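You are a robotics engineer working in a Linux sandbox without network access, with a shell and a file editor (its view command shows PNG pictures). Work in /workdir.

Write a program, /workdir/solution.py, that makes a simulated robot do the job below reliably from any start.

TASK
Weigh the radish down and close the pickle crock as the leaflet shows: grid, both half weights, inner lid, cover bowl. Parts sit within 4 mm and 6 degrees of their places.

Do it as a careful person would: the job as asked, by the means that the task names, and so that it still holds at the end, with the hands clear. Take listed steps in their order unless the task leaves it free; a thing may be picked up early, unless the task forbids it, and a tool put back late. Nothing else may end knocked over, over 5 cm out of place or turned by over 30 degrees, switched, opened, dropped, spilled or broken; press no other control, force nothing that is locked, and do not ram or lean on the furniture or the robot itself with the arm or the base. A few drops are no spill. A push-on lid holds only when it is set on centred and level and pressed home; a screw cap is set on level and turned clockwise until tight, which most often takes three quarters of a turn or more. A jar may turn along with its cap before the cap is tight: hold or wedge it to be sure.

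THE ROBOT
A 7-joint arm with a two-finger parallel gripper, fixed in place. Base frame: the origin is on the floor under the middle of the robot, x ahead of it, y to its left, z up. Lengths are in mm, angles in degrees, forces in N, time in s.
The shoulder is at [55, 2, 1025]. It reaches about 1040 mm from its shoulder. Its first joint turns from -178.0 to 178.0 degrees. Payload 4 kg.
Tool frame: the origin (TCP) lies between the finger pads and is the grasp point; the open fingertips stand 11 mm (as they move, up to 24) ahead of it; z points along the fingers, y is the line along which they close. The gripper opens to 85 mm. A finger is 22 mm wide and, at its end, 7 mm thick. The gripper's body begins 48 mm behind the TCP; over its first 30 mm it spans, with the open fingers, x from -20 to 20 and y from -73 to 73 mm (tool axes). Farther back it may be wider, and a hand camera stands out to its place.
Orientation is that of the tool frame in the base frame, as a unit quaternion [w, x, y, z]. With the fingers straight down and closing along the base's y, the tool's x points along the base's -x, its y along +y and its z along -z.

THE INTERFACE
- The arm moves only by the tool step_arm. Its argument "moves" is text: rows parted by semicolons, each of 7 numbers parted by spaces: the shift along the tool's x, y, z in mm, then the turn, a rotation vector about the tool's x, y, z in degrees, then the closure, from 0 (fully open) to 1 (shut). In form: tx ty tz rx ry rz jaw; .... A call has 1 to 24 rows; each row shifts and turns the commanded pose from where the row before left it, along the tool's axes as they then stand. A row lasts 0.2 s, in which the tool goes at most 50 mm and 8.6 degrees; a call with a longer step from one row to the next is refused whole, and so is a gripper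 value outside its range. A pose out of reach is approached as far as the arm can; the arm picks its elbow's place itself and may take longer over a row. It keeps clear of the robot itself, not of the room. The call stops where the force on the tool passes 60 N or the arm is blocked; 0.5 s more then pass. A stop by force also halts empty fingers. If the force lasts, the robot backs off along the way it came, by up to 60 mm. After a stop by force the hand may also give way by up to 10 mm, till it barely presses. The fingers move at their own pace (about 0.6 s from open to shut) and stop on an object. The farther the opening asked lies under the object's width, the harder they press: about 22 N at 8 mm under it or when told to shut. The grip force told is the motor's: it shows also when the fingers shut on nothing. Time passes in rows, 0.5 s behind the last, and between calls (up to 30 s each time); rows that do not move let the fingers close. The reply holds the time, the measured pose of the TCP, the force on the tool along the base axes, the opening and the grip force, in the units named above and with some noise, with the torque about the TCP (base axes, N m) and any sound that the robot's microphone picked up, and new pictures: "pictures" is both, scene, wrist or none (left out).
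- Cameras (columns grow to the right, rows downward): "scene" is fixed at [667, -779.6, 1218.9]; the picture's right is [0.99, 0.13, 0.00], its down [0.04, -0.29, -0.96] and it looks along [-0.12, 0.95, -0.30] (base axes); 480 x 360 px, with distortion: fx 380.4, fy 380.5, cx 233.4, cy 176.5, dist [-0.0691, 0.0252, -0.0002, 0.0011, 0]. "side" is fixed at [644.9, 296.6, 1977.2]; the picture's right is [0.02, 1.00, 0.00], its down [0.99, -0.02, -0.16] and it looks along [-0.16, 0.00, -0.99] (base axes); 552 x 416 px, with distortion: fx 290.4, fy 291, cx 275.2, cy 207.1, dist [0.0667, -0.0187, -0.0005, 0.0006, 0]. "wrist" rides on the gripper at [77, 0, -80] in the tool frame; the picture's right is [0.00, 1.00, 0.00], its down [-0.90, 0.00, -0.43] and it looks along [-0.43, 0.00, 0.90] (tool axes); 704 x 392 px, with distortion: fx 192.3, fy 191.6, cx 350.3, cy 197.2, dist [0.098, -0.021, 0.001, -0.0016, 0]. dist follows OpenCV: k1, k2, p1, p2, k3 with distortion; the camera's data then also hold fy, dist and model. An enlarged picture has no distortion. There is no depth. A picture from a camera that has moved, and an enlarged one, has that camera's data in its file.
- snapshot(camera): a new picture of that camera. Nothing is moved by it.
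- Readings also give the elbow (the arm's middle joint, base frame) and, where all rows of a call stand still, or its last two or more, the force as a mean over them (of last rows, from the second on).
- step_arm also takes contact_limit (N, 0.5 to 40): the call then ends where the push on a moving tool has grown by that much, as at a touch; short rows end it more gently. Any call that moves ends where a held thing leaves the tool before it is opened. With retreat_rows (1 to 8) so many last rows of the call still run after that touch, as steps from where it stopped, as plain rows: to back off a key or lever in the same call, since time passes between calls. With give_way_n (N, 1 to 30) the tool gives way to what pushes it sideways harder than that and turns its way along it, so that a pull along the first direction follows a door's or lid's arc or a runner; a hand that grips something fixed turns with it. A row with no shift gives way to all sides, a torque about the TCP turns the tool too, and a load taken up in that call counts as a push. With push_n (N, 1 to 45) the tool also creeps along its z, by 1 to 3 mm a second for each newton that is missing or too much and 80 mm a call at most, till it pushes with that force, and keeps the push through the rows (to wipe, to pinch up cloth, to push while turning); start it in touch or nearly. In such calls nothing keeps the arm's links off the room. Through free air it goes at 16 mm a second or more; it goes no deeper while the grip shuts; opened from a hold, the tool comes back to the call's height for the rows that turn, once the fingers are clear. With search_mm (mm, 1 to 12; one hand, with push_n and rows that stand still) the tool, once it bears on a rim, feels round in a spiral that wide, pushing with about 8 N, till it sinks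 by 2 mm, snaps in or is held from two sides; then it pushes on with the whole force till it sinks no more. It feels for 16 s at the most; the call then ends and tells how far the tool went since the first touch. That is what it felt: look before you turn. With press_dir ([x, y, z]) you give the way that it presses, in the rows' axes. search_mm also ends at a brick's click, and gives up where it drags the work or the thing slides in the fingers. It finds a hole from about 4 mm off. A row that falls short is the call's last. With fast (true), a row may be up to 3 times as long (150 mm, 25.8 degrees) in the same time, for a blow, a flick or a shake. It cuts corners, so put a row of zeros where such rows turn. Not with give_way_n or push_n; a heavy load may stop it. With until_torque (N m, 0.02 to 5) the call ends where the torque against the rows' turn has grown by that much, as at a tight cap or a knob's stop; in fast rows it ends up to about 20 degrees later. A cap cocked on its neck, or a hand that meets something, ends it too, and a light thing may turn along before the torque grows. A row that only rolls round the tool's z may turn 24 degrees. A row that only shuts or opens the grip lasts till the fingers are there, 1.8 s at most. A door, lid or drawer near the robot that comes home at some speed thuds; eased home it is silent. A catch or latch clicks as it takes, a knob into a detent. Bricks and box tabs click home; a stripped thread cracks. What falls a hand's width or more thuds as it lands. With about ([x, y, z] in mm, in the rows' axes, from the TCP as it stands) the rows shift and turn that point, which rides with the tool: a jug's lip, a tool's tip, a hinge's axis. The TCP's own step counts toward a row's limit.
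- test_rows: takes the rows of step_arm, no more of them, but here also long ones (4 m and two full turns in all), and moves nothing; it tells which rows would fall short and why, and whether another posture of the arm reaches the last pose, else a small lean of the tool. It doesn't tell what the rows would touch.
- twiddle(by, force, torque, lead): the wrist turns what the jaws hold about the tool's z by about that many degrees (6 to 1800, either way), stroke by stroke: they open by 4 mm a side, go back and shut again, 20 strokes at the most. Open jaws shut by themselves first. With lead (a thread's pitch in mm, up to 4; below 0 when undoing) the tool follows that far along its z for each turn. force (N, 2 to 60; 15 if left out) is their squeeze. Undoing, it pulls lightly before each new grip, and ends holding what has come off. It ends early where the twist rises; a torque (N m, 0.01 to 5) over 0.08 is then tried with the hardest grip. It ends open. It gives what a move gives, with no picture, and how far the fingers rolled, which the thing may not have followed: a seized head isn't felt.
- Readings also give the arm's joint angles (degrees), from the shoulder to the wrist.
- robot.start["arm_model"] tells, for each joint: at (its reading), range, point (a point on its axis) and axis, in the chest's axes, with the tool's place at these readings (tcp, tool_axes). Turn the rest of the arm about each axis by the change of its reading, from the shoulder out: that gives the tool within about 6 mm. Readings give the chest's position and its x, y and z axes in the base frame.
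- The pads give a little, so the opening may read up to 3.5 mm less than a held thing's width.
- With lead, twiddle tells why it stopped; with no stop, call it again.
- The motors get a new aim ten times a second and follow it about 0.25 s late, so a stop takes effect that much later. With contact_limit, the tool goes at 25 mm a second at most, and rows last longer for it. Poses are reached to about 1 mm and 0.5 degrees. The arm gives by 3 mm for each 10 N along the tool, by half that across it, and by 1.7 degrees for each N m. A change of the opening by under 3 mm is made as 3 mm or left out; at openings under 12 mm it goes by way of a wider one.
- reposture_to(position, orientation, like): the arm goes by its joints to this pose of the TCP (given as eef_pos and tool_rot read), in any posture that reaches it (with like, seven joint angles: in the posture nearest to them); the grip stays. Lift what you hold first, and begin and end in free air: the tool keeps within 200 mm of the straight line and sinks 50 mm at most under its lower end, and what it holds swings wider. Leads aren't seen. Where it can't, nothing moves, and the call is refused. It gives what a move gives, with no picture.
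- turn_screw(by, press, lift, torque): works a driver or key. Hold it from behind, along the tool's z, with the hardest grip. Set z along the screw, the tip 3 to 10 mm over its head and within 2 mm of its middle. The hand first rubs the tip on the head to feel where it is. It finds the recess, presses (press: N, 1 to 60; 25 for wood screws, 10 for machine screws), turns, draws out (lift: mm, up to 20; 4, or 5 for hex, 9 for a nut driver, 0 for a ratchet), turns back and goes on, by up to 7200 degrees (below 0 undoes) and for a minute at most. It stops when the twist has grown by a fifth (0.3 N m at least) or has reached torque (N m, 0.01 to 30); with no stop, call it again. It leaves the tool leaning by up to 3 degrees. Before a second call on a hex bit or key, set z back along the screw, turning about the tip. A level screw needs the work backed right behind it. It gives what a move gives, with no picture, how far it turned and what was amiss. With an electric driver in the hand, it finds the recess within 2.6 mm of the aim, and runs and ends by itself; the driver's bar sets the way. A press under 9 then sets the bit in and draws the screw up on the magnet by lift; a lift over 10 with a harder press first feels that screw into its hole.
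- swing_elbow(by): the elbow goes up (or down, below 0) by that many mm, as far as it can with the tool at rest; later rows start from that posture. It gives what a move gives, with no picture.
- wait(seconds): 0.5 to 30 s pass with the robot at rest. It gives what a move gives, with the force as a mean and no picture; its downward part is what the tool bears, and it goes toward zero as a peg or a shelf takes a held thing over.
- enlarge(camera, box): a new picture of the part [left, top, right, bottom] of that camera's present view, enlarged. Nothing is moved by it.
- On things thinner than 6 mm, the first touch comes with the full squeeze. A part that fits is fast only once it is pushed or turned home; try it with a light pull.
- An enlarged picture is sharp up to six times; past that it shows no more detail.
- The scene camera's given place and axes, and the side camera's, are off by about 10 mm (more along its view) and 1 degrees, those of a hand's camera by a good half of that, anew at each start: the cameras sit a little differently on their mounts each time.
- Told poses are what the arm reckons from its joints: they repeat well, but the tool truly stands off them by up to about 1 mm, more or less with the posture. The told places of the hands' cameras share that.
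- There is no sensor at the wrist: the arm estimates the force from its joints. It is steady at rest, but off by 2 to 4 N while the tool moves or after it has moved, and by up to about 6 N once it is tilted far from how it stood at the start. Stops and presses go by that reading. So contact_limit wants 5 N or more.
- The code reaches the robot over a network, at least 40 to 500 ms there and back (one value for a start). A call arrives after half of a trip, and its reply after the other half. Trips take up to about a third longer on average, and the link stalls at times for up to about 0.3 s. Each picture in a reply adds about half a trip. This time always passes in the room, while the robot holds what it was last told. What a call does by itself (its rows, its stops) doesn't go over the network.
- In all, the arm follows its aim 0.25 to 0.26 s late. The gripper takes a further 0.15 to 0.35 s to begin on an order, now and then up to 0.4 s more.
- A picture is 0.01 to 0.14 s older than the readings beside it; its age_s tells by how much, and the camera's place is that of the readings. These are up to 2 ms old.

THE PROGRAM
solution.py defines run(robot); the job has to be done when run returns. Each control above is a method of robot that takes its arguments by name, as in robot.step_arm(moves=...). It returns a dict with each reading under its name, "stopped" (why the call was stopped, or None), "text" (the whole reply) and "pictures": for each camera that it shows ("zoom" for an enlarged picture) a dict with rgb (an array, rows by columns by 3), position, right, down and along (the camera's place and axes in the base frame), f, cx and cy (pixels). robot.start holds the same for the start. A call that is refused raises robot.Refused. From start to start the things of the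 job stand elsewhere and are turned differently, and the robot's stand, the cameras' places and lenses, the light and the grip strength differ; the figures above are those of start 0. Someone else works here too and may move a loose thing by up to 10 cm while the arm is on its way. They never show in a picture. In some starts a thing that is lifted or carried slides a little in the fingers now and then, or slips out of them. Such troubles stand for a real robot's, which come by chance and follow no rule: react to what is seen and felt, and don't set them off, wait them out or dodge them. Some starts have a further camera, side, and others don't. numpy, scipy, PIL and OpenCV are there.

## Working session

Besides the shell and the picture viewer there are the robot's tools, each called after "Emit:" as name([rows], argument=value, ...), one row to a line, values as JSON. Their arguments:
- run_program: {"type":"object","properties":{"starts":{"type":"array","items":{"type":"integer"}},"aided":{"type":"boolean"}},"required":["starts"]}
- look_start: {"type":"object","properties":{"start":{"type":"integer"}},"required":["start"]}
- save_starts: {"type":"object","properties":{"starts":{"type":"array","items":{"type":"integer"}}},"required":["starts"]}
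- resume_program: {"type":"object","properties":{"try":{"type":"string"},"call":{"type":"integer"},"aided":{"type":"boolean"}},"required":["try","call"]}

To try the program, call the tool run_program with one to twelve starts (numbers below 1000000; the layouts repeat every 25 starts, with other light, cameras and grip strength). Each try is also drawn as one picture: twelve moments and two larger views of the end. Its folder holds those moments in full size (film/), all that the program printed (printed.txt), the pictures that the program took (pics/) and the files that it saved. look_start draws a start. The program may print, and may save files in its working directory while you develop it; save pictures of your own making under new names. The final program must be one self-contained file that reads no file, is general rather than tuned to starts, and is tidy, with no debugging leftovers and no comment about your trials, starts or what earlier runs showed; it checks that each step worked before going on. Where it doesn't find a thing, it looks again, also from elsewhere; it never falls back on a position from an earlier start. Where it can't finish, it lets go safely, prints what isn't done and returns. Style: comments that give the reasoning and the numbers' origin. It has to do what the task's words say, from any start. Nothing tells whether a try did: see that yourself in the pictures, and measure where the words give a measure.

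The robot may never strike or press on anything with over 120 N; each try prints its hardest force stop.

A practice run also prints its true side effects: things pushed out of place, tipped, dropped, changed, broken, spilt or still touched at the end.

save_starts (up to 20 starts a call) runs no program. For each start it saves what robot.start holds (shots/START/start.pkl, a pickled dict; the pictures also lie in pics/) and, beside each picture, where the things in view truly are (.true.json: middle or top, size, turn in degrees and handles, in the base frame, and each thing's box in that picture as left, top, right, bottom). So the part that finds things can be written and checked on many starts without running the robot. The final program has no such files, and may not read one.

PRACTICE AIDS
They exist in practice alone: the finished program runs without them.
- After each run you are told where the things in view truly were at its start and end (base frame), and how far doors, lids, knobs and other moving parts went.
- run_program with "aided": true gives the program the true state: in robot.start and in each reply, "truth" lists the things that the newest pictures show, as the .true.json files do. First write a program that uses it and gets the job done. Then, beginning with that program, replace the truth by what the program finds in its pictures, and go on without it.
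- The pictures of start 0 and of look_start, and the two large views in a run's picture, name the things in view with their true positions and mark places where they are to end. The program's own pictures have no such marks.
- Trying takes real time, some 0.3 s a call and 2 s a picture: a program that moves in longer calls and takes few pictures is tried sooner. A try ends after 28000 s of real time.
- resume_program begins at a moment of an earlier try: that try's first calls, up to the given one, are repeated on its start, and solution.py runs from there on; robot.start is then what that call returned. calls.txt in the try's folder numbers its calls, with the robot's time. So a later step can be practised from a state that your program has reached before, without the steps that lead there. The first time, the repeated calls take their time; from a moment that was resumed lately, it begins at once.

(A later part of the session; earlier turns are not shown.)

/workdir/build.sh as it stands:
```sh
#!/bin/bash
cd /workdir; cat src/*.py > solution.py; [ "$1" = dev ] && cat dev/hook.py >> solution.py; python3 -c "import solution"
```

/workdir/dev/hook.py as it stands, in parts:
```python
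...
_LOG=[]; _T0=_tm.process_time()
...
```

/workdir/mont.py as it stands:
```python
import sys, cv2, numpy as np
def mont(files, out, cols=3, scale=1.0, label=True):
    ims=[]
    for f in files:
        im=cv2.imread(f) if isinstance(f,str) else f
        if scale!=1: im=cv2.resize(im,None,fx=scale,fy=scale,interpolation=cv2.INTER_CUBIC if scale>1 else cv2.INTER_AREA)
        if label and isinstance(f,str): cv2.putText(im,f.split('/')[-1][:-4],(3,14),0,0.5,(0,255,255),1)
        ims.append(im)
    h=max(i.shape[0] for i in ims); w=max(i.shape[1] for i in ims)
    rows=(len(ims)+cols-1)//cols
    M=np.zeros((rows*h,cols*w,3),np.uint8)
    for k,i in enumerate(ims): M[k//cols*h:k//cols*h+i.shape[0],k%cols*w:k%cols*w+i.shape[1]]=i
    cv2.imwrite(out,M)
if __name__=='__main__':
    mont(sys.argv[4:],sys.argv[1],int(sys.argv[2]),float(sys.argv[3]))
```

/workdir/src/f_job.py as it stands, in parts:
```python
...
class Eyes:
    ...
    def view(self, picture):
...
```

```bash
cd /workdir/runs/012_start2000 && ls | head -80 | tr '\n' ' '; head -90 dev.txt | cut -c1-200
```

```text
calls.txt dev.txt film film.png fit000.jpg fit001.jpg fit002.jpg fit003.jpg fit004.jpg fit005.jpg fit006.jpg fit007.jpg fit008.jpg fit009.jpg fit010.jpg fit011.jpg fit012.jpg fit013.jpg fit014.jpg fit015.jpg fits.pkl pics printed.txt solution.py reposture None
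  fit0 fingers [ 280.   380.6 1124.3] yaw 60.1 tilt 25.1 share 0.85 176 moved [0.4 0.6 5.2] [-0. -0.  0.] 0.5s
  fit1 fingers [ 280.6  381.3 1128.8] yaw 59.7 tilt 25.1 share 1.00 176 moved [ 0.4 -0.3  0.6] [0.  0.1 0.5] 0.1s
   t 12.6 11 to [ 493.4   76.4 1129.7] got [492.6, 75.3, 1129.5] F [-1.1, 0.5, 1.9] w 85.2 J [14 -1  5 97  0 58  0]  
   t 15.9 11 to [ 397.2 -282.8 1129.7] got [396.4, -282.8, 1129.9] F [3.1, -1.3, -0.8] w 85.2 J [-10  -2  30  98   1  58  -1]  
   t 23.0 16 to [468.1 284.7 984.7] got [468.1, 284.7, 984.9] F [-0.4, -1.3, 2.9] w 85.2 J [32 28 -5 80  2 71 -2]  
  fit2 crock [515.7 304.6 739.3] yaw 0.0 tilt 0.0 share 0.86 234 moved [ 3.8  3.  14.6] [0. 0. 0.] 0.3s
inspect ('crock', array([513., 316., 725.]), '[515.7 304.6 739.3] yaw 0.0 tilt 0.0')
table_bearing 135.0
   t 27.7 8 to [234.9 231.3 999.3] got [235.4, 231.2, 999.9] F [0.3, -2.1, 1.9] w 85.2 J [ 38   1 -15 114   0  64   0]  
  fit3 grid [270.7 276.6 739.3] yaw 90.8 tilt 0.0 share 0.84 316 moved [-6.2  0.2  0. ] [0.  0.  0.8] 0.3s
inspect ('grid', array([268., 275., 739.]), '[270.7 276.6 739.3] yaw 90.8 tilt 0.0')
plan ('grid', 'grip yaw 0 pitch 0', 'seat', '[515.7 304.6 857.3] yaw -45.0 tilt 0.0')
   t 31.2 7 to [270.7 276.6 974.7] got [270.6, 276.7, 974.3] F [0.8, -2.9, 1.4] w 28.3 J [ 37  11 -18 109   4  61  34]  
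   t 38.1 13 to [270.7 276.6 816.7] got [270.8, 276.7, 817.0] F [-0.7, -0.3, 2.2] w 28.3 J [ 42  28 -14 123  12  30  26] 12 
  fit4 grid [271.  277.  739.3] yaw 90.7 tilt 0.0 share 0.87 278 moved [ 0.4 -0.2  0. ] [ 0.  0. -0.] 0.2s
   t 39.5 1 to [271.  277.  801.7] got [271.2, 276.8, 801.7] F [0.7, 0.2, 1.8] w 28.3 J [ 43  30 -13 123  14  28  25]  
   t 42.0 9 to [271.  277.  771.7] got [271.0, 276.7, 771.8] F [0.1, -0.5, 3.0] w 28.3 J [ 45  34 -10 125  16  22  22] 8 
   t 43.7 2 to [271.  276.9 771.7] got [271.1, 276.8, 772.0] F [0.4, -0.4, 3.1] w 8.1 J [ 45  34 -10 125  16  22  22]  
   t 47.2 14 to [271.  277.  974.7] got [270.3, 277.4, 975.4] F [-0.3, -0.1, -0.2] w 8.1 J [ 38  11 -18 108   4  61  34]  
   t 51.9 19 to [515.4 304.6 975. ] got [515.1, 304.8, 974.1] F [-0.5, -0.3, 1.4] w 8.1 J [ 41  36  14  70  -8  76 -73]  
  fit5 grid [515.5 304.2 943.3] yaw -44.8 tilt 0.4 share 0.80 200 moved [ 0.7  0.2 -1.1] [-0.1  0.4  0.1] 0.2s
  fit6 crock [515.7 304.6 739.3] yaw 135.0 tilt 0.0 share 0.78 202 moved [-0.  -0.1  0. ] [0. 0. 0.] 0.1s
   t 53.4 1 to [515.2 305.2 952.9] got [515.2, 305.7, 953.3] F [1.2, -0.8, 0.6] w 8.1 J [ 42  37  15  73 -10  72 -72]  
  fit7 grid [515.2 305.9 921.2] yaw -45.2 tilt 0.5 share 0.82 201 moved [-0.1  0.   0. ] [-0.  -0.4 -0. ] 0.1s
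  fit8 crock [515.7 304.9 739.3] yaw 135.0 tilt 0.0 share 0.89 192 moved [ 0.2 -0.3  0. ] [0. 0. 0.] 0.1s
   t 54.9 1 to [515.2 305.5 952.9] got [515.0, 305.6, 953.0] F [1.0, -1.1, 0.7] w 8.1 J [ 42  37  15  72  -9  72 -72]  
   t 58.0 8 to [515.2 305.5 896.9] got [515.1, 305.5, 896.9] F [0.2, -1.9, 1.7] w 8.1 J [ 42  40  15  78 -10  64 -71] 8 
   t 60.0 8 to [515.2 305.5 880.9] got [515.4, 305.5, 889.6] F [0.1, -1.6, 2.9] w 8.1 J [ 42  40  14  78 -10  63 -71] 6 stopped in row 7: the force on the tool changed by as much as was asked; the com
   t 61.6 2 to [515.4 305.5 889.6] got [515.3, 305.5, 889.6] F [-0.1, -1.8, 2.3] w 15.6 J [ 42  40  14  78 -10  63 -71]  
   t 63.7 7 to [515.4 305.5 999.3] got [514.7, 305.9, 1000.5] F [-0.4, -0.7, -0.2] w 15.6 J [ 42  35  15  67  -9  79 -73]  
   t 66.8 12 to [470.  274.4 999.3] got [470.3, 273.9, 999.6] F [1.3, -0.8, 1.8] w 15.6 J [31 27 -3 80  2 73 -1]  
likeness grid 0.04
  fit9 crock [515.6 304.4 739.3] yaw 135.0 tilt 0.0 share 0.86 237 moved [-0.3  0.5  0. ] [0. 0. 0.] 0.1s
reposture None
   t 74.7 11 to [ 493.4   76.4 1129.7] got [493.2, 76.2, 1130.2] F [-2.4, 0.1, 1.7] w 15.6 J [33 -1 23 97  0 59  0]  
   t 77.9 11 to [ 397.2 -282.8 1129.7] got [396.7, -283.8, 1130.7] F [0.7, -1.0, 1.0] w 15.6 J [12 -3 50 98  3 59 -2]  
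reposture None
   t 87.3 10 to [ 498.5 -438.4 1129.7] got [499.3, -438.6, 1131.3] F [-0.1, -1.6, 0.5] w 15.6 J [-51  25 -11  64   6  66  -4]  
   t 92.0 11 to [ 378.9  -85.4 1129.7] got [379.4, -85.4, 1129.6] F [0.6, -1.5, 0.3] w 15.6 J [-27 -16  -8 109  -4  61   5]  
   t 96.2 11 to [ 659.   160.5 1129.7] got [659.8, 159.9, 1130.9] F [-1.3, 0.2, 0.4] w 15.6 J [  0  27 -27  64  16  67 -10]  
   t 100.2 11 to [ 293.4  233.3 1129.7] got [294.6, 234.0, 1128.9] F [0.3, -1.4, 2.5] w 15.6 J [ -6 -19 -32 108 -20  65  24]  
   t 104.2 11 to [ 220.6  598.9 1129.7] got [220.8, 599.2, 1128.2] F [0.2, -0.8, 1.1] w 15.6 J [ 46  35 -59  64  39  73 -22]  
   t 107.2 10 to [ -64.1  463.6 1129.7] got [-63.7, 462.9, 1128.0] F [-0.5, 1.2, 2.5] w 15.6 J [ 47  18 -78  90  28  64 -23]  
PRINT Trouble with the grid: the grid is nowhere to be seen.
   t 114.3 15 to [469.9 273.9 999.3] got [470.2, 275.4, 998.6] F [-0.6, 1.6, 0.5] w 15.6 J [  4  37 -54  78  30  80 -24]  
likeness grid 0.03
  fit10 crock [515.8 305.1 739.3] yaw 135.0 tilt 0.0 share 0.86 234 moved [ 0.4 -0.5  0. ] [0. 0. 0.] 0.1s
reposture None
   t 124.6 11 to [ 493.4   76.4 1129.7] got [494.0, 76.7, 1129.2] F [-1.1, -1.7, 1.3] w 15.6 J [32 -1 22 98  0 58  0]  
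   t 127.8 11 to [ 397.2 -282.8 1129.7] got [399.1, -282.1, 1128.9] F [0.6, -0.9, 2.3] w 15.6 J [11 -2 50 98  2 58 -2]  
reposture None
   t 137.2 10 to [ 498.5 -438.4 1129.7] got [499.2, -438.8, 1129.5] F [-0.5, -2.5, 0.4] w 15.6 J [-52  25 -12  64   7  66  -4]  
   t 141.1 11 to [ 378.9  -85.4 1129.7] got [379.0, -84.8, 1128.7] F [0.2, -1.2, 0.9] w 15.6 J [-26 -16  -8 109  -4  62   4]  
   t 144.4 11 to [ 659.   160.5 1129.7] got [658.7, 160.4, 1127.7] F [-1.3, -2.6, 0.8] w 15.6 J [  0  27 -27  64  16  67 -10]  
   t 147.7 11 to [ 293.4  233.3 1129.7] got [292.7, 233.0, 1128.5] F [-1.6, -1.0, 2.3] w 15.6 J [ -6 -20 -32 109 -20  65  24]  
   t 151.3 11 to [ 220.6  598.9 1129.7] got [220.6, 598.1, 1128.1] F [-0.5, -1.3, 3.6] w 15.6 J [ 46  34 -58  64  38  72 -22]  
   t 154.3 10 to [ -64.1  463.6 1129.7] got [-64.8, 462.2, 1129.0] F [0.2, -0.3, 1.7] w 15.6 J [ 46  18 -78  90  27  63 -22]  
PRINT Trouble with the grid: the grid is nowhere to be seen.
   t 161.9 15 to [470.  274.5 999.3] got [469.5, 274.7, 999.7] F [0.4, -0.9, 1.5] w 15.6 J [  4  37 -54  78  30  80 -24]  
likeness grid 0.03
  fit11 crock [515.8 304.7 739.3] yaw 135.0 tilt 0.0 share 0.84 232 moved [-0.3  0.2  0. ] [0. 0. 0.] 0.1s
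reposture None
   t 173.7 11 to [ 493.4   76.4 1129.7] got [493.4, 76.6, 1130.0] F [-0.2, -1.9, 0.8] w 15.6 J [32 -1 22 98  0 58  0]  
   t 177.1 11 to [ 397.2 -282.8 1129.7] got [396.2, -283.2, 1130.1] F [-0.9, -1.9, 1.3] w 15.6 J [11 -3 50 98  2 59 -2]  
reposture None
   t 187.1 10 to [ 498.5 -438.4 1129.7] got [497.7, -441.0, 1130.4] F [0.5, -0.4, 1.5] w 15.6 J [-52  25 -12  64   7  66  -4]  
   t 191.8 11 to [ 378.9  -85.4 1129.7] got [380.7, -86.5, 1129.4] F [0.1, -1.6, 1.3] w 15.6 J [-26 -16  -8 109  -4  61   5]  
   t 195.1 11 to [ 659.   160.5 1129.7] got [660.8, 159.8, 1130.2] F [-0.5, -2.8, -0.1] w 15.6 J [  0  27 -27  64  16  67 -10]  
   t 198.4 11 to [ 293.4  233.3 1129.7] got [294.4, 232.1, 1128.7] F [0.2, -1.6, 1.7] w 15.6 J [ -6 -20 -31 109 -20  65  24]  
   t 202.1 11 to [ 220.6  598.9 1129.7] got [221.9, 599.2, 1128.7] F [0.4, 1.1, 1.5] w 15.6 J [ 46  35 -59  64  39  73 -23]  
   t 205.2 10 to [ -64.1  463.6 1129.7] got [-63.1, 463.6, 1128.2] F [0.1, -0.1, 2.1] w 15.6 J [ 46  18 -78  90  27  63 -22]  
PRINT Trouble with the grid: the grid is nowhere to be seen.
   t 212.7 15 to [470.1 274.1 999.3] got [469.9, 274.6, 998.9] F [1.2, -1.3, 1.8] w 15.6 J [  4  37 -54  78  30  79 -24]  
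likeness grid 0.03
  fit12 crock [516.1 304.9 739.3] yaw 135.0 tilt 0.0 share 0.81 234 moved [-0.1 -0.3  0. ] [0. 0. 0.] 0.1s
reposture None
   t 223.2 11 to [ 493.4   76.4 1129.7] got [493.2, 75.7, 1129.4] F [-0.3, -1.7, 0.4] w 15.6 J [32 -1 23 98  0 59  0]  
   t 227.1 11 to [ 397.2 -282.8 1129.7] got [396.4, -282.5, 1129.8] F [1.5, -2.8, 1.5] w 15.6 J [11 -3 49 98  3 59 -2]  
reposture None
   t 237.0 9 to [ 498.5 -438.4 1129.7] got [497.7, -439.7, 1130.6] F [0.7, -3.1, -0.2] w 15.6 J [-52  25 -11  65   6  65  -4]  
   t 241.6 11 to [ 378.9  -85.4 1129.7] got [380.0, -85.7, 1129.5] F [0.0, -2.2, 1.5] w 15.6 J [-27 -16  -8 109  -4  62   4]  
   t 244.8 11 to [ 659.   160.5 1129.7] got [659.6, 160.5, 1129.4] F [0.3, -0.4, 0.3] w 15.6 J [  0  27 -27  64  16  67 -10]  
   t 248.0 11 to [ 293.4  233.3 1129.7] got [294.1, 233.0, 1128.9] F [0.3, -2.0, 1.4] w 15.6 J [ -7 -20 -32 109 -20  65  24]  
   t 251.6 11 to [ 220.6  598.9 1129.7] got [221.1, 598.6, 1129.2] F [-0.2, 0.0, -0.5] w 15.6 J [ 46  35 -60  64  39  73 -23]  
   t 255.4 10 to [ -64.1  463.6 1129.7] got [-63.9, 463.7, 1128.9] F [1.2, -0.4, 1.5] w 15.6 J [ 46  18 -78  90  28  63 -23]  
PRINT Trouble with the grid: the grid is nowhere to be seen.
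   t 262.9 15 to [470.4 274.3 999.3] got [470.3, 275.3, 999.6] F [-0.5, 0.1, 0.8] w 15.6 J [  4  37 -54  78  30  80 -24]  
likeness grid 0.03
  fit13 crock [515.9 304.5 739.3] yaw 135.0 tilt 0.0 share 0.85 238 moved [-0.2  0.4  0. ] [0. 0. 0.] 0.1s
```

```bash
cd /workdir/runs/012_start2000 && python3 ../../mont.py /workdir/tmp/m.png 3 0.75 fit002.jpg fit003.jpg fit004.jpg fit007.jpg fit008.jpg fit009.jpg && ls pics | head -30 | tr '\n' ' '
```

```text
000_scene.json 000_scene.png 000_side.json 000_side.png 000_wrist.json 000_wrist.png 003_zoom.json 003_zoom.png 004_zoom.json 004_zoom.png 005_wrist.json 005_wrist.png 007_wrist.json 007_wrist.png 010_wrist.json 010_wrist.png 013_wrist.json 013_wrist.png 014_zoom.json 014_zoom.png 016_wrist.json 016_wrist.png 017_zoom.json 017_zoom.png 022_zoom.json 022_zoom.png 030_zoom.json 030_zoom.png 032_zoom.json 032_zoom.png 
```

View /workdir/tmp/m.png

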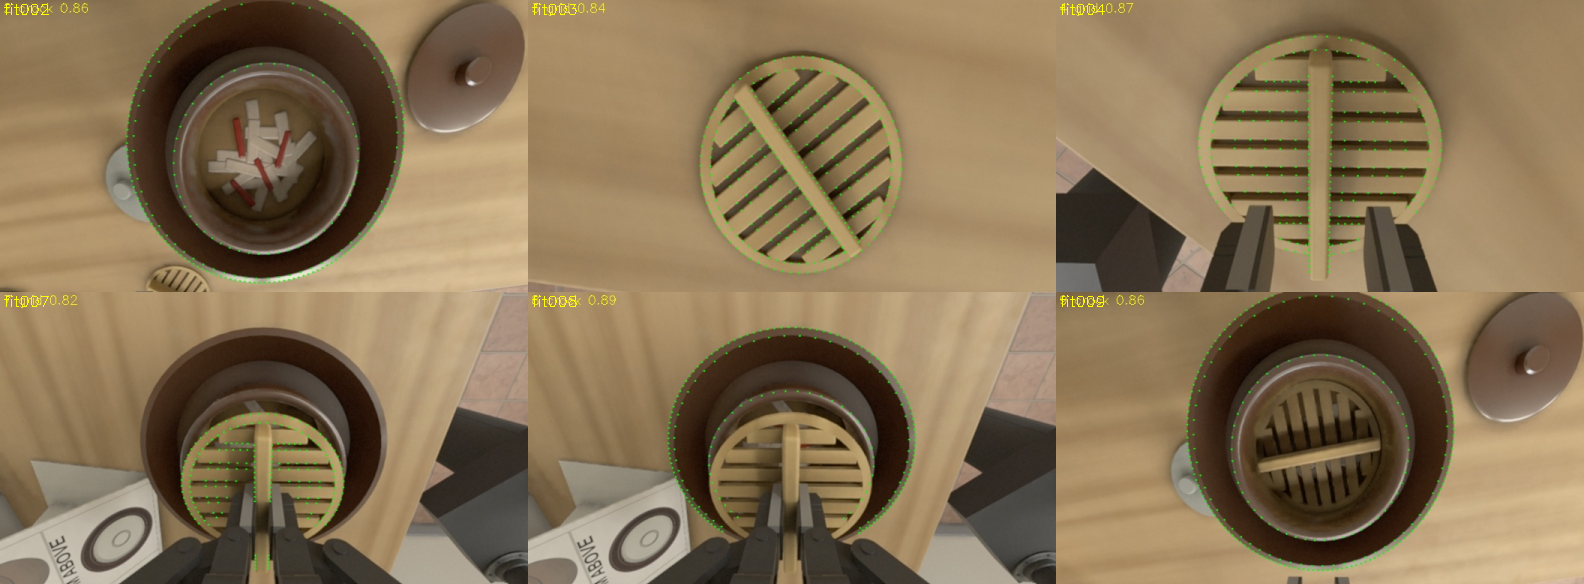

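```bash
cd /workdir && cat >> dev/hook.py <<'E'
_lk=likeness
def likeness(view,shape,place):
    _lk(view,shape,place); _LOG.append(dict(kind='wide',rgb=view.rgb.astype(np.uint8),focal=view.focal,centre=view.centre,lens=view.lens,tool=view.tool,eye=view.eye,opening=view.opening_,shape=shape.name,place=place)); return 1
E
./build.sh dev
```

```text
(no output)
```

Emit:
run_program(starts=[2000,2008,2014])

```text
start 2000: the program ran to its end; ended at 231 s after 126 calls; force stops 0; side effects: none; picture: runs/013_start2000/film.png
truly, at the start (base frame, mm): bamboo grid middle [271.0, 277.0, 754.0], turned 91.0 degrees; half weight middle [383.0, 413.0, 756.0], turned 43.0 degrees; half weight middle [103.0, 477.0, 756.0], turned -79.0 degrees; inner lid middle [705.0, 168.0, 755.0], turned -124.0 degrees; cover bowl middle [836.0, 20.0, 784.0], turned 167.0 degrees; pickle crock middle [516.0, 304.0, 824.0], turned -45.0 degrees
truly, at the end (base frame, mm): bamboo grid middle [516.0, 306.0, 872.0], turned -45.0 degrees; half weight middle [537.0, 325.0, 879.0], turned -46.0 degrees; half weight middle [497.0, 285.0, 879.0], turned 135.0 degrees; inner lid middle [516.0, 304.0, 916.0], turned -79.0 degrees; cover bowl middle [516.0, 304.0, 916.0], turned -148.0 degrees; pickle crock middle [516.0, 304.0, 824.0], turned -45.0 degrees
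The radish is weighed down and the crock is closed.

start 2008: the program ran to its end; ended at 259 s after 148 calls; force stops 0; side effects: none; picture: runs/013_start2008/film.png
truly, at the start (base frame, mm): bamboo grid middle [293.0, -110.0, 754.0], turned -102.0 degrees; half weight middle [411.0, 145.0, 756.0], turned 150.0 degrees; half weight middle [363.0, 278.0, 756.0], turned 47.0 degrees; inner lid middle [392.0, -355.0, 755.0], turned 58.0 degrees; cover bowl middle [444.0, -530.0, 784.0], turned -97.0 degrees; pickle crock middle [480.0, -150.0, 824.0], turned -90.0 degrees; leaflet middle [695.0, 304.0, 873.0], turned -94.0 degrees
truly, at the end (base frame, mm): bamboo grid middle [481.0, -150.0, 872.0], turned -90.0 degrees; half weight middle [509.0, -151.0, 879.0], turned -91.0 degrees; half weight middle [451.0, -149.0, 879.0], turned 89.0 degrees; inner lid middle [480.0, -150.0, 916.0], turned 87.0 degrees; cover bowl middle [480.0, -150.0, 916.0], turned -68.0 degrees; pickle crock middle [480.0, -150.0, 824.0], turned -90.0 degrees
Trouble with the cover bowl: the fingers read 0 mm, so they do not hold its handle.
The radish is weighed down and the crock is closed.

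start 2014: the program ran to its end; ended at 434 s after 208 calls; force stops 0; side effects: none; picture: runs/013_start2014/film.png
truly, at the start (base frame, mm): bamboo grid middle [366.0, -56.0, 754.0], turned -6.0 degrees; half weight middle [552.0, 226.0, 756.0], turned -96.0 degrees; half weight middle [470.0, 305.0, 756.0], turned -105.0 degrees; inner lid middle [369.0, -214.0, 755.0], turned -9.0 degrees; cover bowl middle [464.0, -398.0, 784.0], turned 19.0 degrees; pickle crock middle [530.0, 0.0, 824.0], turned -90.0 degrees
truly, at the end (base frame, mm): bamboo grid middle [366.0, -56.0, 754.0], turned -6.0 degrees; half weight middle [552.0, 226.0, 756.0], turned -96.0 degrees; half weight middle [470.0, 305.0, 756.0], turned -105.0 degrees; inner lid middle [369.0, -214.0, 755.0], turned -9.0 degrees; cover bowl middle [464.0, -398.0, 784.0], turned 19.0 degrees; pickle crock middle [530.0, 0.0, 824.0], turned -90.0 degrees
Trouble with the grid: it is no longer where it was.
Trouble with the grid: it is no longer where it was.
Trouble with the grid: it is no longer where it was.
Trouble with the grid: it is no longer where it was.
Trouble with the grid: it is no longer where it was.
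Trouble with the grid: it is no longer where it was.
Trouble with the grid: it is no longer where it was.
Not done, as the grid could not be seated. Not in place: grid, half weight, half weight, inner lid, cover bowl.
```

```bash
cd /workdir/runs/013_start2014 && head -24 dev.txt | cut -c1-200; python3 ../../mont.py /workdir/tmp/m.png 2 1 fit002.jpg fit003.jpg fit004.jpg fit005.jpg
```

```text
reposture None
  fit0 fingers [ 398.6 -279.2 1137.3] yaw -39.9 tilt 24.8 share 0.93 176 moved [-3.4  1.  -7.4] [ 0.  0. -0.] 0.4s
  fit1 fingers [ 396.7 -282.8 1129.5] yaw -40.2 tilt 24.8 share 1.00 176 moved [ 0.2 -0.1  0.2] [0.  0.  0.3] 0.1s
   t 13.9 11 to [ 493.4   76.5 1129.7] got [494.7, 76.7, 1127.9] F [-0.2, 0.3, -0.1] w 85.2 J [-23   1 -33  96   1  58  -1]  
   t 17.6 11 to [ 280.1  381.2 1129.7] got [281.7, 382.3, 1128.5] F [-0.2, -0.8, -0.9] w 85.2 J [  0   3 -63  95   5  59  -4]  
   t 24.5 13 to [477.1  -1.2 984.7] got [478.0, -1.8, 983.3] F [-0.3, -0.3, 0.1] w 85.2 J [-25  22 -34  96  13  66 -12]  
  fit2 crock [528.8   2.1 736.6] yaw 0.0 tilt 0.0 share 0.51 218 moved [ 9.2 -1.3 11.9] [0. 0. 0.] 0.2s
inspect ('crock', array([532.,  -1., 725.]), '[528.8   2.1 736.6] yaw 0.0 tilt 0.0')
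table_bearing 90.0
   t 29.4 6 to [317.6 -42.2 996.6] got [318.0, -41.8, 995.7] F [1.3, -0.6, 0.6] w 85.2 J [-40  -2 -28 119  -2  64   3]  
  fit3 grid [365.7 -55.6 736.6] yaw -6.4 tilt 0.0 share 0.60 316 moved [-7.  -1.4  0. ] [ 0.   0.  -6.4] 0.3s
inspect ('grid', array([372., -51., 737.]), '[365.7 -55.6 736.6] yaw -6.4 tilt 0.0')
plan ('grid', 'grip yaw 0 pitch 6', 'seat', '[528.8   2.1 854.6] yaw 90.0 tilt 0.0')
   t 33.3 2 to [350.1 -53.8 972.5] got [350.1, -54.2, 972.3] F [-0.6, 0.1, -0.6] w 27.6 J [-40   0 -28 122  -1  52   6]  
   t 40.5 13 to [350.1 -53.8 814.5] got [350.0, -54.4, 814.2] F [0.2, -0.6, 0.6] w 27.6 J [-25  23 -18 138  24  16 -20] 12 
  fit4 grid [366.1 -55.8 736.6] yaw -6.8 tilt 0.0 share 0.48 289 moved [ 0.4 -0.2  0. ] [ 0.   0.  -0.4] 0.2s
PRINT Trouble with the grid: it is no longer where it was.
   t 44.5 12 to [350.1 -54.  996.6] got [350.5, -54.4, 996.7] F [0.3, 0.2, -1.2] w 27.9 J [-43  -2 -30 118  -2  57   7]  
   t 46.7 6 to [473.8   1.8 996.6] got [474.3, 1.7, 995.1] F [-1.3, -0.4, -0.3] w 27.9 J [-26  22 -37  94  14  69 -14]  
likeness grid 0.00
  fit6 grid [530.7   0.4 855.6] yaw 94.2 tilt 2.7 share 0.39 305 moved [-1.7 -1.9  1.1] [0.4 2.7 4.2] 0.3s
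  fit7 crock [529.4   2.2 736.6] yaw 90.0 tilt 0.0 share 0.52 214 moved [ 0.2 -0.6  0. ] [0. 0. 0.] 0.1s
   t 52.4 7 to [291.1 -79.4 996.6] got [290.9, -79.0, 995.9] F [0.5, -1.0, -0.4] w 27.9 J [-48  -5 -26 121  -2  64   4]  
   t 54.8 2 to [318.3 -45.  996.6] got [319.1, -44.0, 996.0] F [0.0, -1.0, -0.4] w 27.9 J [-42  -2 -31 118  -1  64   1]  [ WARN:0@0.013] global loadsave.cpp:275 findDecoder imread_('fit005.jpg'): can't open/read file: check file path/integrity
Traceback (most recent call last):
  File "/workdir/runs/013_start2014/../../mont.py", line 15, in <module>
    mont(sys.argv[4:],sys.argv[1],int(sys.argv[2]),float(sys.argv[3]))
    ~~~~^^^^^^^^^^^^^^^^^^^^^^^^^^^^^^^^^^^^^^^^^^^^^^^^^^^^^^^^^^^^^^
  File "/workdir/runs/013_start2014/../../mont.py", line 9, in mont
    h=max(i.shape[0] for i in ims); w=max(i.shape[1] for i in ims)
  File "/workdir/runs/013_start2014/../../mont.py", line 9, in <genexpr>
    h=max(i.shape[0] for i in ims); w=max(i.shape[1] for i in ims)
          ^^^^^^^
AttributeError: 'NoneType' object has no attribute 'shape'
```

View /workdir/tmp/m.png

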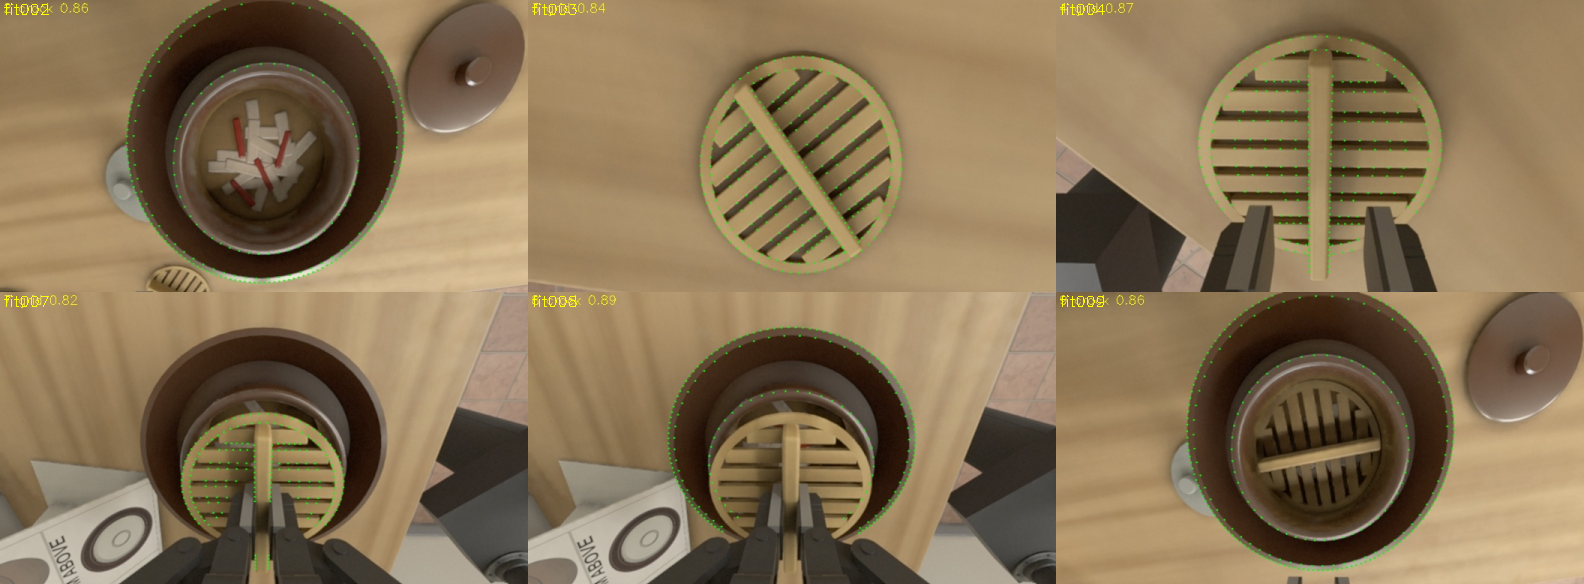

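```bash
cd /workdir/runs/013_start2014 && python3 ../../mont.py /workdir/tmp/m.png 2 1 fit002.jpg fit003.jpg fit004.jpg fit006.jpg
```

```text
(no output)
```

View /workdir/tmp/m.png

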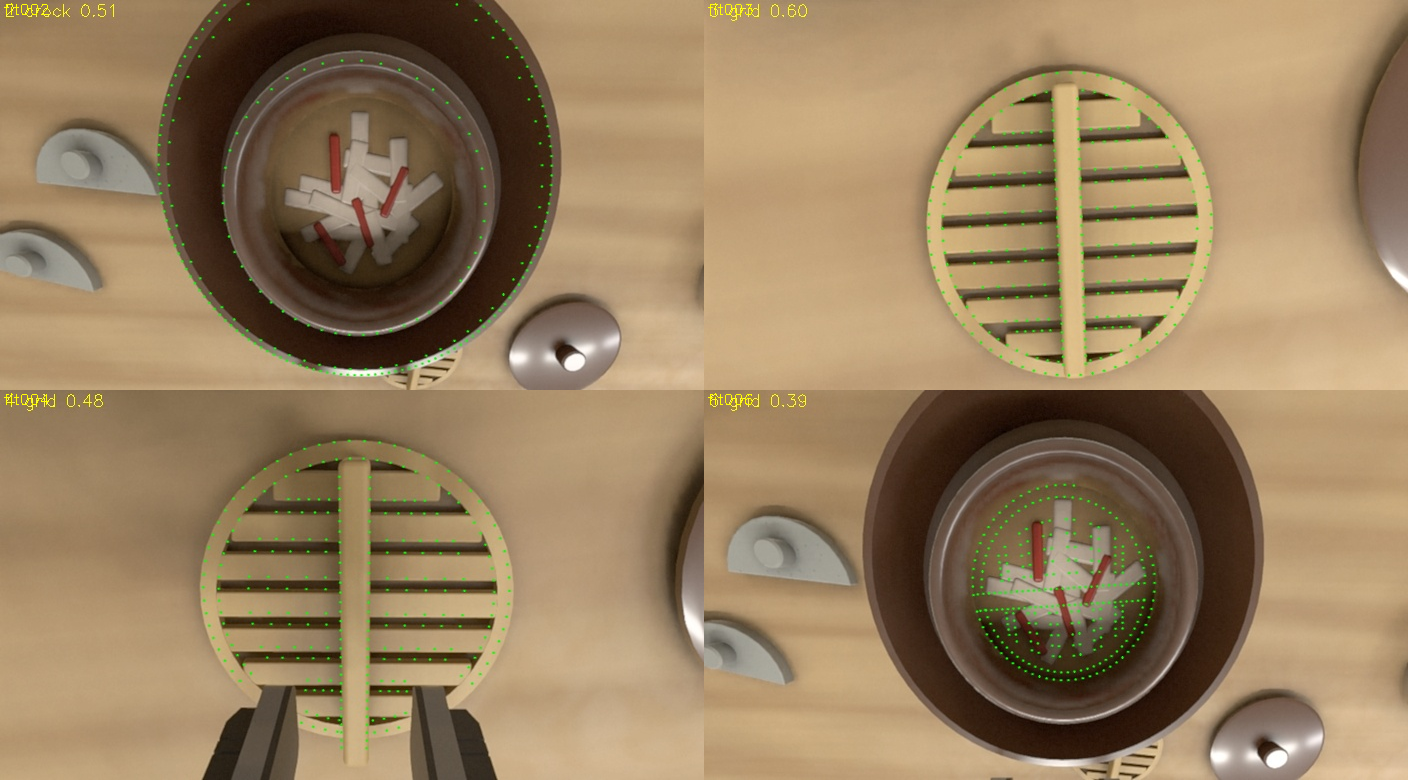

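```bash
cd /workdir/runs/ && grep -vE "^   t " 013_start2008/dev.txt | cut -c1-150; grep -E "likeness|is_seated" 013_start2000/dev.txt
```

```text
reposture None
  fit0 fingers [ 275.1  372.8 1134.1] yaw 60.1 tilt 25.0 share 0.93 176 moved [-0.1  9.1 -3.5] [-0. -0.  0.] 0.5s
  fit1 fingers [ 280.   380.9 1130.6] yaw 59.8 tilt 24.2 share 1.00 176 moved [ 0.1 -1.1  0.6] [-0.7  0.1  0.2] 0.1s
  fit2 crock [ 479.9 -150.5  740. ] yaw 0.0 tilt 0.0 share 0.92 250 moved [ 0.8 -1.3 -4.9] [0. 0. 0.] 0.2s
inspect ('crock', array([ 482., -154.,  745.]), '[ 479.9 -150.5  740. ] yaw 0.0 tilt 0.0')
table_bearing 89.5
  fit3 grid [ 292.7 -109.8  740. ] yaw 78.1 tilt 0.0 share 0.87 316 moved [-4.9  1.3  0. ] [0.  0.  3.1] 0.2s
inspect ('grid', array([ 297., -107.,  740.]), '[ 292.7 -109.8  740. ] yaw 78.1 tilt 0.0')
plan ('grid', 'grip yaw 180 pitch 0', 'seat', '[ 479.9 -150.5  858. ] yaw 89.5 tilt 0.0')
  fit4 grid [ 293.  -110.7  740. ] yaw 78.1 tilt 0.0 share 0.98 289 moved [-0.7 -0.5  0. ] [ 0.  0. -0.] 0.2s
  fit5 grid [ 480.9 -150.2  942.9] yaw 89.5 tilt 0.5 share 0.88 201 moved [-0.6 -1.  -0.4] [0.1 0.2 0. ] 0.2s
  fit6 crock [ 479.7 -150.6  740. ] yaw 89.5 tilt 0.0 share 0.76 208 moved [-0.1  0.2  0. ] [0. 0. 0.] 0.1s
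  fit7 grid [ 478.7 -151.9  922.2] yaw 89.5 tilt 0.3 share 0.89 201 moved [ 0.  0. -0.] [-0.1 -0.2 -0. ] 0.2s
  fit8 crock [ 479.8 -150.6  740. ] yaw 89.5 tilt 0.0 share 0.86 199 moved [-0.  -0.1  0. ] [0. 0. 0.] 0.1s
likeness grid 0.08
  fit10 grid [ 480.4 -150.2  857. ] yaw 89.4 tilt 0.4 share 0.77 313 moved [ 0.4 -0.7 -1. ] [-0.1 -0.4 -0.1] 0.2s
  fit11 crock [ 479.9 -150.1  740. ] yaw 89.5 tilt 0.0 share 0.92 239 moved [ 0.5 -0.2  0. ] [0. 0. 0.] 0.1s
is_seated ('grid', '[ -0.1  -0.5 117. ] yaw -0.1 tilt 0.4', True)
  fit12 half weight [382.5 259.3 740. ] yaw 47.0 tilt 0.0 share 0.83 174 moved [-1.6 -0.7  0. ] [0. 0. 2.] 0.2s
inspect ('half weight', array([383., 258., 740.]), '[382.5 259.3 740. ] yaw 47.0 tilt 0.0')
plan ('half weight', 'grip yaw -90 pitch 0', 'seat', '[ 479.2 -150.1  863. ] yaw 89.4 tilt 0.0')
  fit13 half weight [383.  259.5 740. ] yaw 47.2 tilt 0.0 share 0.93 174 moved [ 0.5 -0.2  0. ] [0.  0.  0.3] 0.2s
  fit14 half weight [ 479.1 -150.8  945. ] yaw 89.6 tilt 3.7 share 0.74 144 moved [-0.9  0.5  0.4] [ 0.1  3.5 -0.2] 0.2s
  fit15 crock [ 479.8 -150.6  740. ] yaw 89.5 tilt 0.0 share 0.91 164 moved [-0.5  0.1  0. ] [0. 0. 0.] 0.1s
  fit16 half weight [ 478.3 -150.8  922.4] yaw 89.4 tilt 0.2 share 0.83 144 moved [-0.  -0.1  0.1] [0.1 0.1 0.2] 0.2s
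  fit17 crock [ 479.3 -149.9  740. ] yaw 89.5 tilt 0.0 share 0.91 181 moved [0.7 0.6 0. ] [0. 0. 0.] 0.1s
likeness half weight 0.83
  fit19 half weight [ 477.9 -149.4  860.2] yaw 89.0 tilt 1.1 share 0.88 144 moved [ 0.5  0.6 -2.8] [-1.1 -0.3 -0.3] 0.2s
likeness half weight 0.00
  fit21 half weight [ 480.1 -150.6  856.7] yaw -90.4 tilt 2.9 share 0.84 144 moved [ 0.6 -0.4 -6.3] [ 2.  -2.1  0.3] 0.3s
  fit22 crock [ 479.7 -149.9  740. ] yaw 89.5 tilt 0.0 share 0.96 239 moved [ 0.1 -0.4  0. ] [0. 0. 0.] 0.1s
  fit23 grid [ 482.2 -150.   857. ] yaw 89.3 tilt 0.4 share 0.75 181 moved [ 0.1 -2.   0. ] [-0. -0. -0.] 0.2s
is_seated ('half weight', '[  0.4   1.8 120.2] yaw -0.5 tilt 1.1', True)
  fit24 half weight [424.  168.7 740. ] yaw 149.9 tilt 0.0 share 0.80 174 moved [-1.4  0.3  0. ] [ 0.   0.  -0.1] 0.2s
inspect ('half weight', array([426., 169., 740.]), '[424.  168.7 740. ] yaw 149.9 tilt 0.0')
plan ('half weight', 'grip yaw -80 pitch 0', 'seat', '[ 482.  -149.9  863. ] yaw -90.7 tilt 0.0')
  fit25 half weight [424.1 169.1 740. ] yaw 150.2 tilt 0.0 share 0.90 174 moved [ 0.1 -0.3  0. ] [0.  0.  0.3] 0.2s
  fit26 half weight [ 480.3 -150.8  945. ] yaw -91.6 tilt 1.4 share 0.93 147 moved [ 0.6 -0.4 -2.8] [ 0.1 -1.4  0.5] 0.2s
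  fit27 crock [ 479.3 -151.1  740. ] yaw 89.5 tilt 0.0 share 0.97 168 moved [-1.2  0.4  0. ] [0. 0. 0.] 0.1s
  fit28 half weight [ 480.  -152.   921.5] yaw -90.8 tilt 0.1 share 0.91 147 moved [ 0.2 -0.  -0.3] [0.1 0.  0.1] 0.2s
  fit29 crock [ 479.1 -150.9  740. ] yaw 89.5 tilt 0.0 share 0.91 191 moved [0.2 0.2 0. ] [0. 0. 0.] 0.1s
likeness half weight 0.91
  fit31 half weight [ 481.9 -150.9  859.2] yaw -91.0 tilt 1.6 share 0.95 144 moved [-0.1  0.5 -3.8] [ 1.6  0.1 -0.3] 0.3s
  fit32 crock [ 479.8 -150.2  740. ] yaw 89.5 tilt 0.0 share 0.93 239 moved [ 0.8 -0.7  0. ] [0. 0. 0.] 0.2s
  fit33 grid [ 480.1 -149.4  857. ] yaw 89.1 tilt 0.4 share 0.70 64 moved [ 0.9  2.2 -0. ] [-0.   0.  -0.2] 0.2s
is_seated ('half weight', '[ -0.7  -2.  119.2] yaw 179.5 tilt 1.6', True)
  fit34 inner lid [ 391.6 -355.4  740. ] yaw 0.0 tilt 0.0 share 0.95 150 moved [-5.3 -3.6  0. ] [0. 0. 0.] 0.1s
inspect ('inner lid', array([ 404., -352.,  740.]), '[ 391.6 -355.4  740. ] yaw 0.0 tilt 0.0')
plan ('inner lid', 'grip yaw -60 pitch 0', 'seat', '[ 479.8 -150.2  901. ] yaw 29.5 tilt 0.0')
  fit35 inner lid [ 391.6 -355.5  740. ] yaw 0.0 tilt 0.0 share 0.93 135 moved [-0.  -0.1  0. ] [0. 0. 0.] 0.1s
  fit36 inner lid [ 480.  -149.9  941.7] yaw 29.6 tilt 0.5 share 0.89 118 moved [ 0.3  0.  -0.3] [ 0.2 -0.3 -0. ] 0.1s
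  fit37 crock [ 479.7 -150.5  740. ] yaw 89.5 tilt 0.0 share 0.97 130 moved [-0.4  0.1  0. ] [0. 0. 0.] 0.2s
  fit38 inner lid [ 479.7 -151.1  921.5] yaw 29.6 tilt 0.2 share 0.89 118 moved [ 0.2  0.  -0.3] [-0.1  0.1 -0. ] 0.1s
  fit39 crock [ 480. -150.  740.] yaw 89.5 tilt 0.0 share 0.97 145 moved [ 0.5 -0.3  0. ] [0. 0. 0.] 0.1s
likeness inner lid 0.86
  fit41 inner lid [ 479.9 -150.1  901.3] yaw 89.5 tilt 0.4 share 1.00 150 moved [-0.1  0.1  0.3] [ 0.4 -0.  -0. ] 0.2s
  fit42 crock [ 480.  -150.1  740. ] yaw 89.5 tilt 0.0 share 1.00 187 moved [-0.1  0.1  0. ] [0. 0. 0.] 0.2s
is_seated ('inner lid', '[ -0.    0.  161.3] yaw -0.0 tilt 0.4', True)
  fit43 cover bowl [ 444.  -529.4  740. ] yaw 0.0 tilt 0.0 share 0.84 170 moved [2.  2.2 0. ] [0. 0. 0.] 0.2s
inspect ('cover bowl', array([ 440., -532.,  740.]), '[ 444.  -529.4  740. ] yaw 0.0 tilt 0.0')
plan ('cover bowl', 'grip yaw -60 pitch 0', 'seat', '[ 480.  -150.1  872. ] yaw 29.5 tilt 0.0')
  fit44 cover bowl [ 443.7 -529.7  740. ] yaw 0.0 tilt 0.0 share 0.80 167 moved [-0.3 -0.4  0. ] [0. 0. 0.] 0.3s
PRINT Trouble with the cover bowl: the fingers read 0 mm, so they do not hold its handle.
likeness cover bowl 0.08
  fit46 cover bowl [ 476.3 -152.   877.2] yaw 89.5 tilt 3.2 share 0.39 170 moved [-1.9  3.7  5.2] [-3.1 -0.8  0. ] 0.6s
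  fit47 crock [ 480. -150.  740.] yaw 89.5 tilt 0.0 share 1.00 189 moved [ 0.1 -0.   0. ] [0. 0. 0.] 0.2s
reposture None
  fit48 cover bowl [ 437.4 -516.5  740. ] yaw 0.0 tilt 0.0 share 0.78 170 moved [1.4 0.9 0. ] [0. 0. 0.] 0.2s
inspect ('cover bowl', array([ 433., -518.,  740.]), '[ 437.4 -516.5  740. ] yaw 0.0 tilt 0.0')
plan ('cover bowl', 'grip yaw -60 pitch 0', 'seat', '[ 480. -150.  872.] yaw 29.5 tilt 0.0')
  fit49 cover bowl [ 437.5 -516.7  740. ] yaw 0.0 tilt 0.0 share 0.81 167 moved [ 0.1 -0.3  0. ] [0. 0. 0.] 0.2s
  fit50 cover bowl [ 480.3 -150.   943.2] yaw 29.5 tilt 0.3 share 0.71 143 moved [ 0.1 -0.1 -0.3] [ 0.  -0.1 -0. ] 0.1s
  fit51 crock [ 478.8 -150.   740. ] yaw 89.5 tilt 0.0 share 1.00 90 moved [0.  1.2 0. ] [0. 0. 0.] 0.1s
  fit52 cover bowl [ 479.  -150.3  921.9] yaw 29.5 tilt 0.2 share 0.73 143 moved [-0.  0.  0.] [-0.   0.1 -0. ] 0.2s
  fit53 crock [ 479.5 -149.9  740. ] yaw 89.5 tilt 0.0 share 1.00 94 moved [ 0.1 -0.7  0. ] [0. 0. 0.] 0.1s
likeness cover bowl 0.74
  fit55 cover bowl [ 481.  -149.7  871.6] yaw 89.5 tilt 0.3 share 0.87 170 moved [ 0.3 -1.5 -0.3] [-0.3  0.  -0. ] 0.3s
  fit56 crock [ 480.1 -149.9  740. ] yaw 89.5 tilt 0.0 share 1.00 187 moved [ 0.  -0.6  0. ] [0. 0. 0.] 0.1s
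is_seated ('cover bowl', '[  0.2  -0.9 131.7] yaw -0.0 tilt 0.3', True)
PRINT The radish is weighed down and the crock is closed.
cpu 22.951496318
likeness grid 0.03
is_seated ('grid', '[  1.4  -0.3 117. ] yaw -0.2 tilt 1.3', True)
likeness half weight 0.86
likeness half weight 0.00
is_seated ('half weight', '[  0.2  -0.6 123.1] yaw 0.4 tilt 0.8', True)
likeness half weight 0.92
is_seated ('half weight', '[  0.1  -0.9 123.6] yaw 179.7 tilt 2.6', True)
likeness inner lid 0.90
is_seated ('inner lid', '[ -0.1  -0.1 161.9] yaw -0.0 tilt 0.7', True)
likeness cover bowl 0.70
is_seated ('cover bowl', '[ -0.2  -0.9 132.2] yaw -0.0 tilt 0.1', True)
```

```bash
cd /workdir/runs/ && grep -A9 "fit44" 013_start2008/dev.txt | cut -c1-260; grep -B1 -A14 "fit25" 013_start2008/dev.txt | cut -c1-200
```

```text
  fit44 cover bowl [ 443.7 -529.7  740. ] yaw 0.0 tilt 0.0 share 0.80 167 moved [-0.3 -0.4  0. ] [0. 0. 0.] 0.3s
   t 198.6 1 to [ 443.7 -529.7  865.5] got [444.5, -530.0, 865.9] F [-0.1, 0.8, 1.4] w 67.1 J [-48  57  16  49 -13  76   1]  
   t 201.0 9 to [ 443.7 -529.7  835.5] got [443.5, -529.6, 834.9] F [0.5, -0.4, -0.5] w 67.1 J [-48  58  15  52 -14  72   1] 8 
   t 203.1 2 to [ 443.6 -529.7  835.3] got [443.8, -529.3, 834.8] F [-1.0, 1.0, -0.2] w 48.0 J [-48  58  15  52 -14  72   1]  
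   t 206.2 14 to [ 434.9 -517.6 1038.5] got [437.2, -521.0, 1012.0] F [0.4, -0.5, 0.8] w 0.0 J [-50  52  16  32 -12  97  -2]  stopped in row 12: the held thing left the tool; the commanded pose is now the measured one
PRINT Trouble with the cover bowl: the fingers read 0 mm, so they do not hold its handle.
   t 207.8 2 to [ 437.2 -521.  1012. ] got [437.2, -521.0, 1012.4] F [-0.1, -0.8, 1.0] w 56.1 J [-50  52  16  32 -13  98  -2]  
   t 210.6 11 to [ 428.2 -131.6 1000. ] got [428.1, -131.3, 1000.7] F [0.7, -0.5, 0.6] w 56.1 J [-17  14   3  99   0  67   0]  
likeness cover bowl 0.08
  fit46 cover bowl [ 476.3 -152.   877.2] yaw 89.5 tilt 3.2 share 0.39 170 moved [-1.9  3.7  5.2] [-3.1 -0.8  0. ] 0.6s
   t 118.9 13 to [411.5 147.1 825.7] got [411.2, 146.9, 825.2] F [0.6, -0.6, -0.2] w 41.1 J [  8  31 -20 116  17  36  30] 12 
  fit25 half weight [424.1 169.1 740. ] yaw 150.2 tilt 0.0 share 0.90 174 moved [ 0.1 -0.3  0. ] [0.  0.  0.3] 0.2s
   t 120.1 1 to [411.7 147.4 810.7] got [411.5, 148.0, 810.8] F [1.6, 0.4, -0.7] w 41.1 J [  9  32 -19 117  18  34  30]  
   t 122.6 9 to [411.7 147.4 780.7] got [411.3, 147.4, 780.8] F [0.6, 0.3, 0.2] w 41.1 J [ 11  36 -16 118  21  28  28] 8 
   t 124.0 2 to [411.6 147.4 780.7] got [411.3, 147.4, 780.8] F [0.6, -0.8, 0.0] w 20.5 J [ 11  36 -16 118  21  28  28]  
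   t 127.4 14 to [411.7 147.4 983.7] got [411.8, 147.5, 983.9] F [-0.2, 0.1, -2.2] w 20.5 J [  2  16 -26 102   8  64  40]  
   t 131.3 16 to [459.4  -1.6 983.8] got [459.4, -2.4, 983.0] F [-0.1, -0.7, -0.3] w 20.5 J [  1  16   2 100  -1  64 -49]  
   t 135.1 16 to [ 507.1 -150.5  983.8] got [506.3, -150.5, 983.9] F [1.1, -0.6, -1.2] w 20.5 J [  -1   26   28   87  -13   70 -140]  
  fit26 half weight [ 480.3 -150.8  945. ] yaw -91.6 tilt 1.4 share 0.93 147 moved [ 0.6 -0.4 -2.8] [ 0.1 -1.4  0.5] 0.2s
  fit27 crock [ 479.3 -151.1  740. ] yaw 89.5 tilt 0.0 share 0.97 168 moved [-1.2  0.4  0. ] [0. 0. 0.] 0.1s
   t 136.5 1 to [ 507.6 -151.2  960. ] got [507.1, -151.1, 959.2] F [-0.2, -1.3, -1.4] w 20.5 J [  -1   28   28   88  -13   68 -140]  
  fit28 half weight [ 480.  -152.   921.5] yaw -90.8 tilt 0.1 share 0.91 147 moved [ 0.2 -0.  -0.3] [0.1 0.  0.1] 0.2s
  fit29 crock [ 479.1 -150.9  740. ] yaw 89.5 tilt 0.0 share 0.91 191 moved [0.2 0.2 0. ] [0. 0. 0.] 0.1s
   t 137.8 1 to [ 507.6 -151.   959.7] got [507.0, -151.1, 959.3] F [-0.3, -1.4, -1.3] w 20.5 J [  -1   28   28   88  -13   68 -140]  
   t 140.7 8 to [ 507.6 -151.   908.7] got [506.9, -150.8, 908.5] F [1.0, 0.1, -1.2] w 20.5 J [  -1   32   27   93  -15   60 -138] 8 
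   t 142.8 8 to [ 507.6 -151.   892.7] got [507.3, -151.2, 901.2] F [-0.6, 0.1, 2.1] w 20.5 J [  -1   32   27   93  -16   59 -137] 6 stopped in row 7: the force on the tool changed by as much as was a
```

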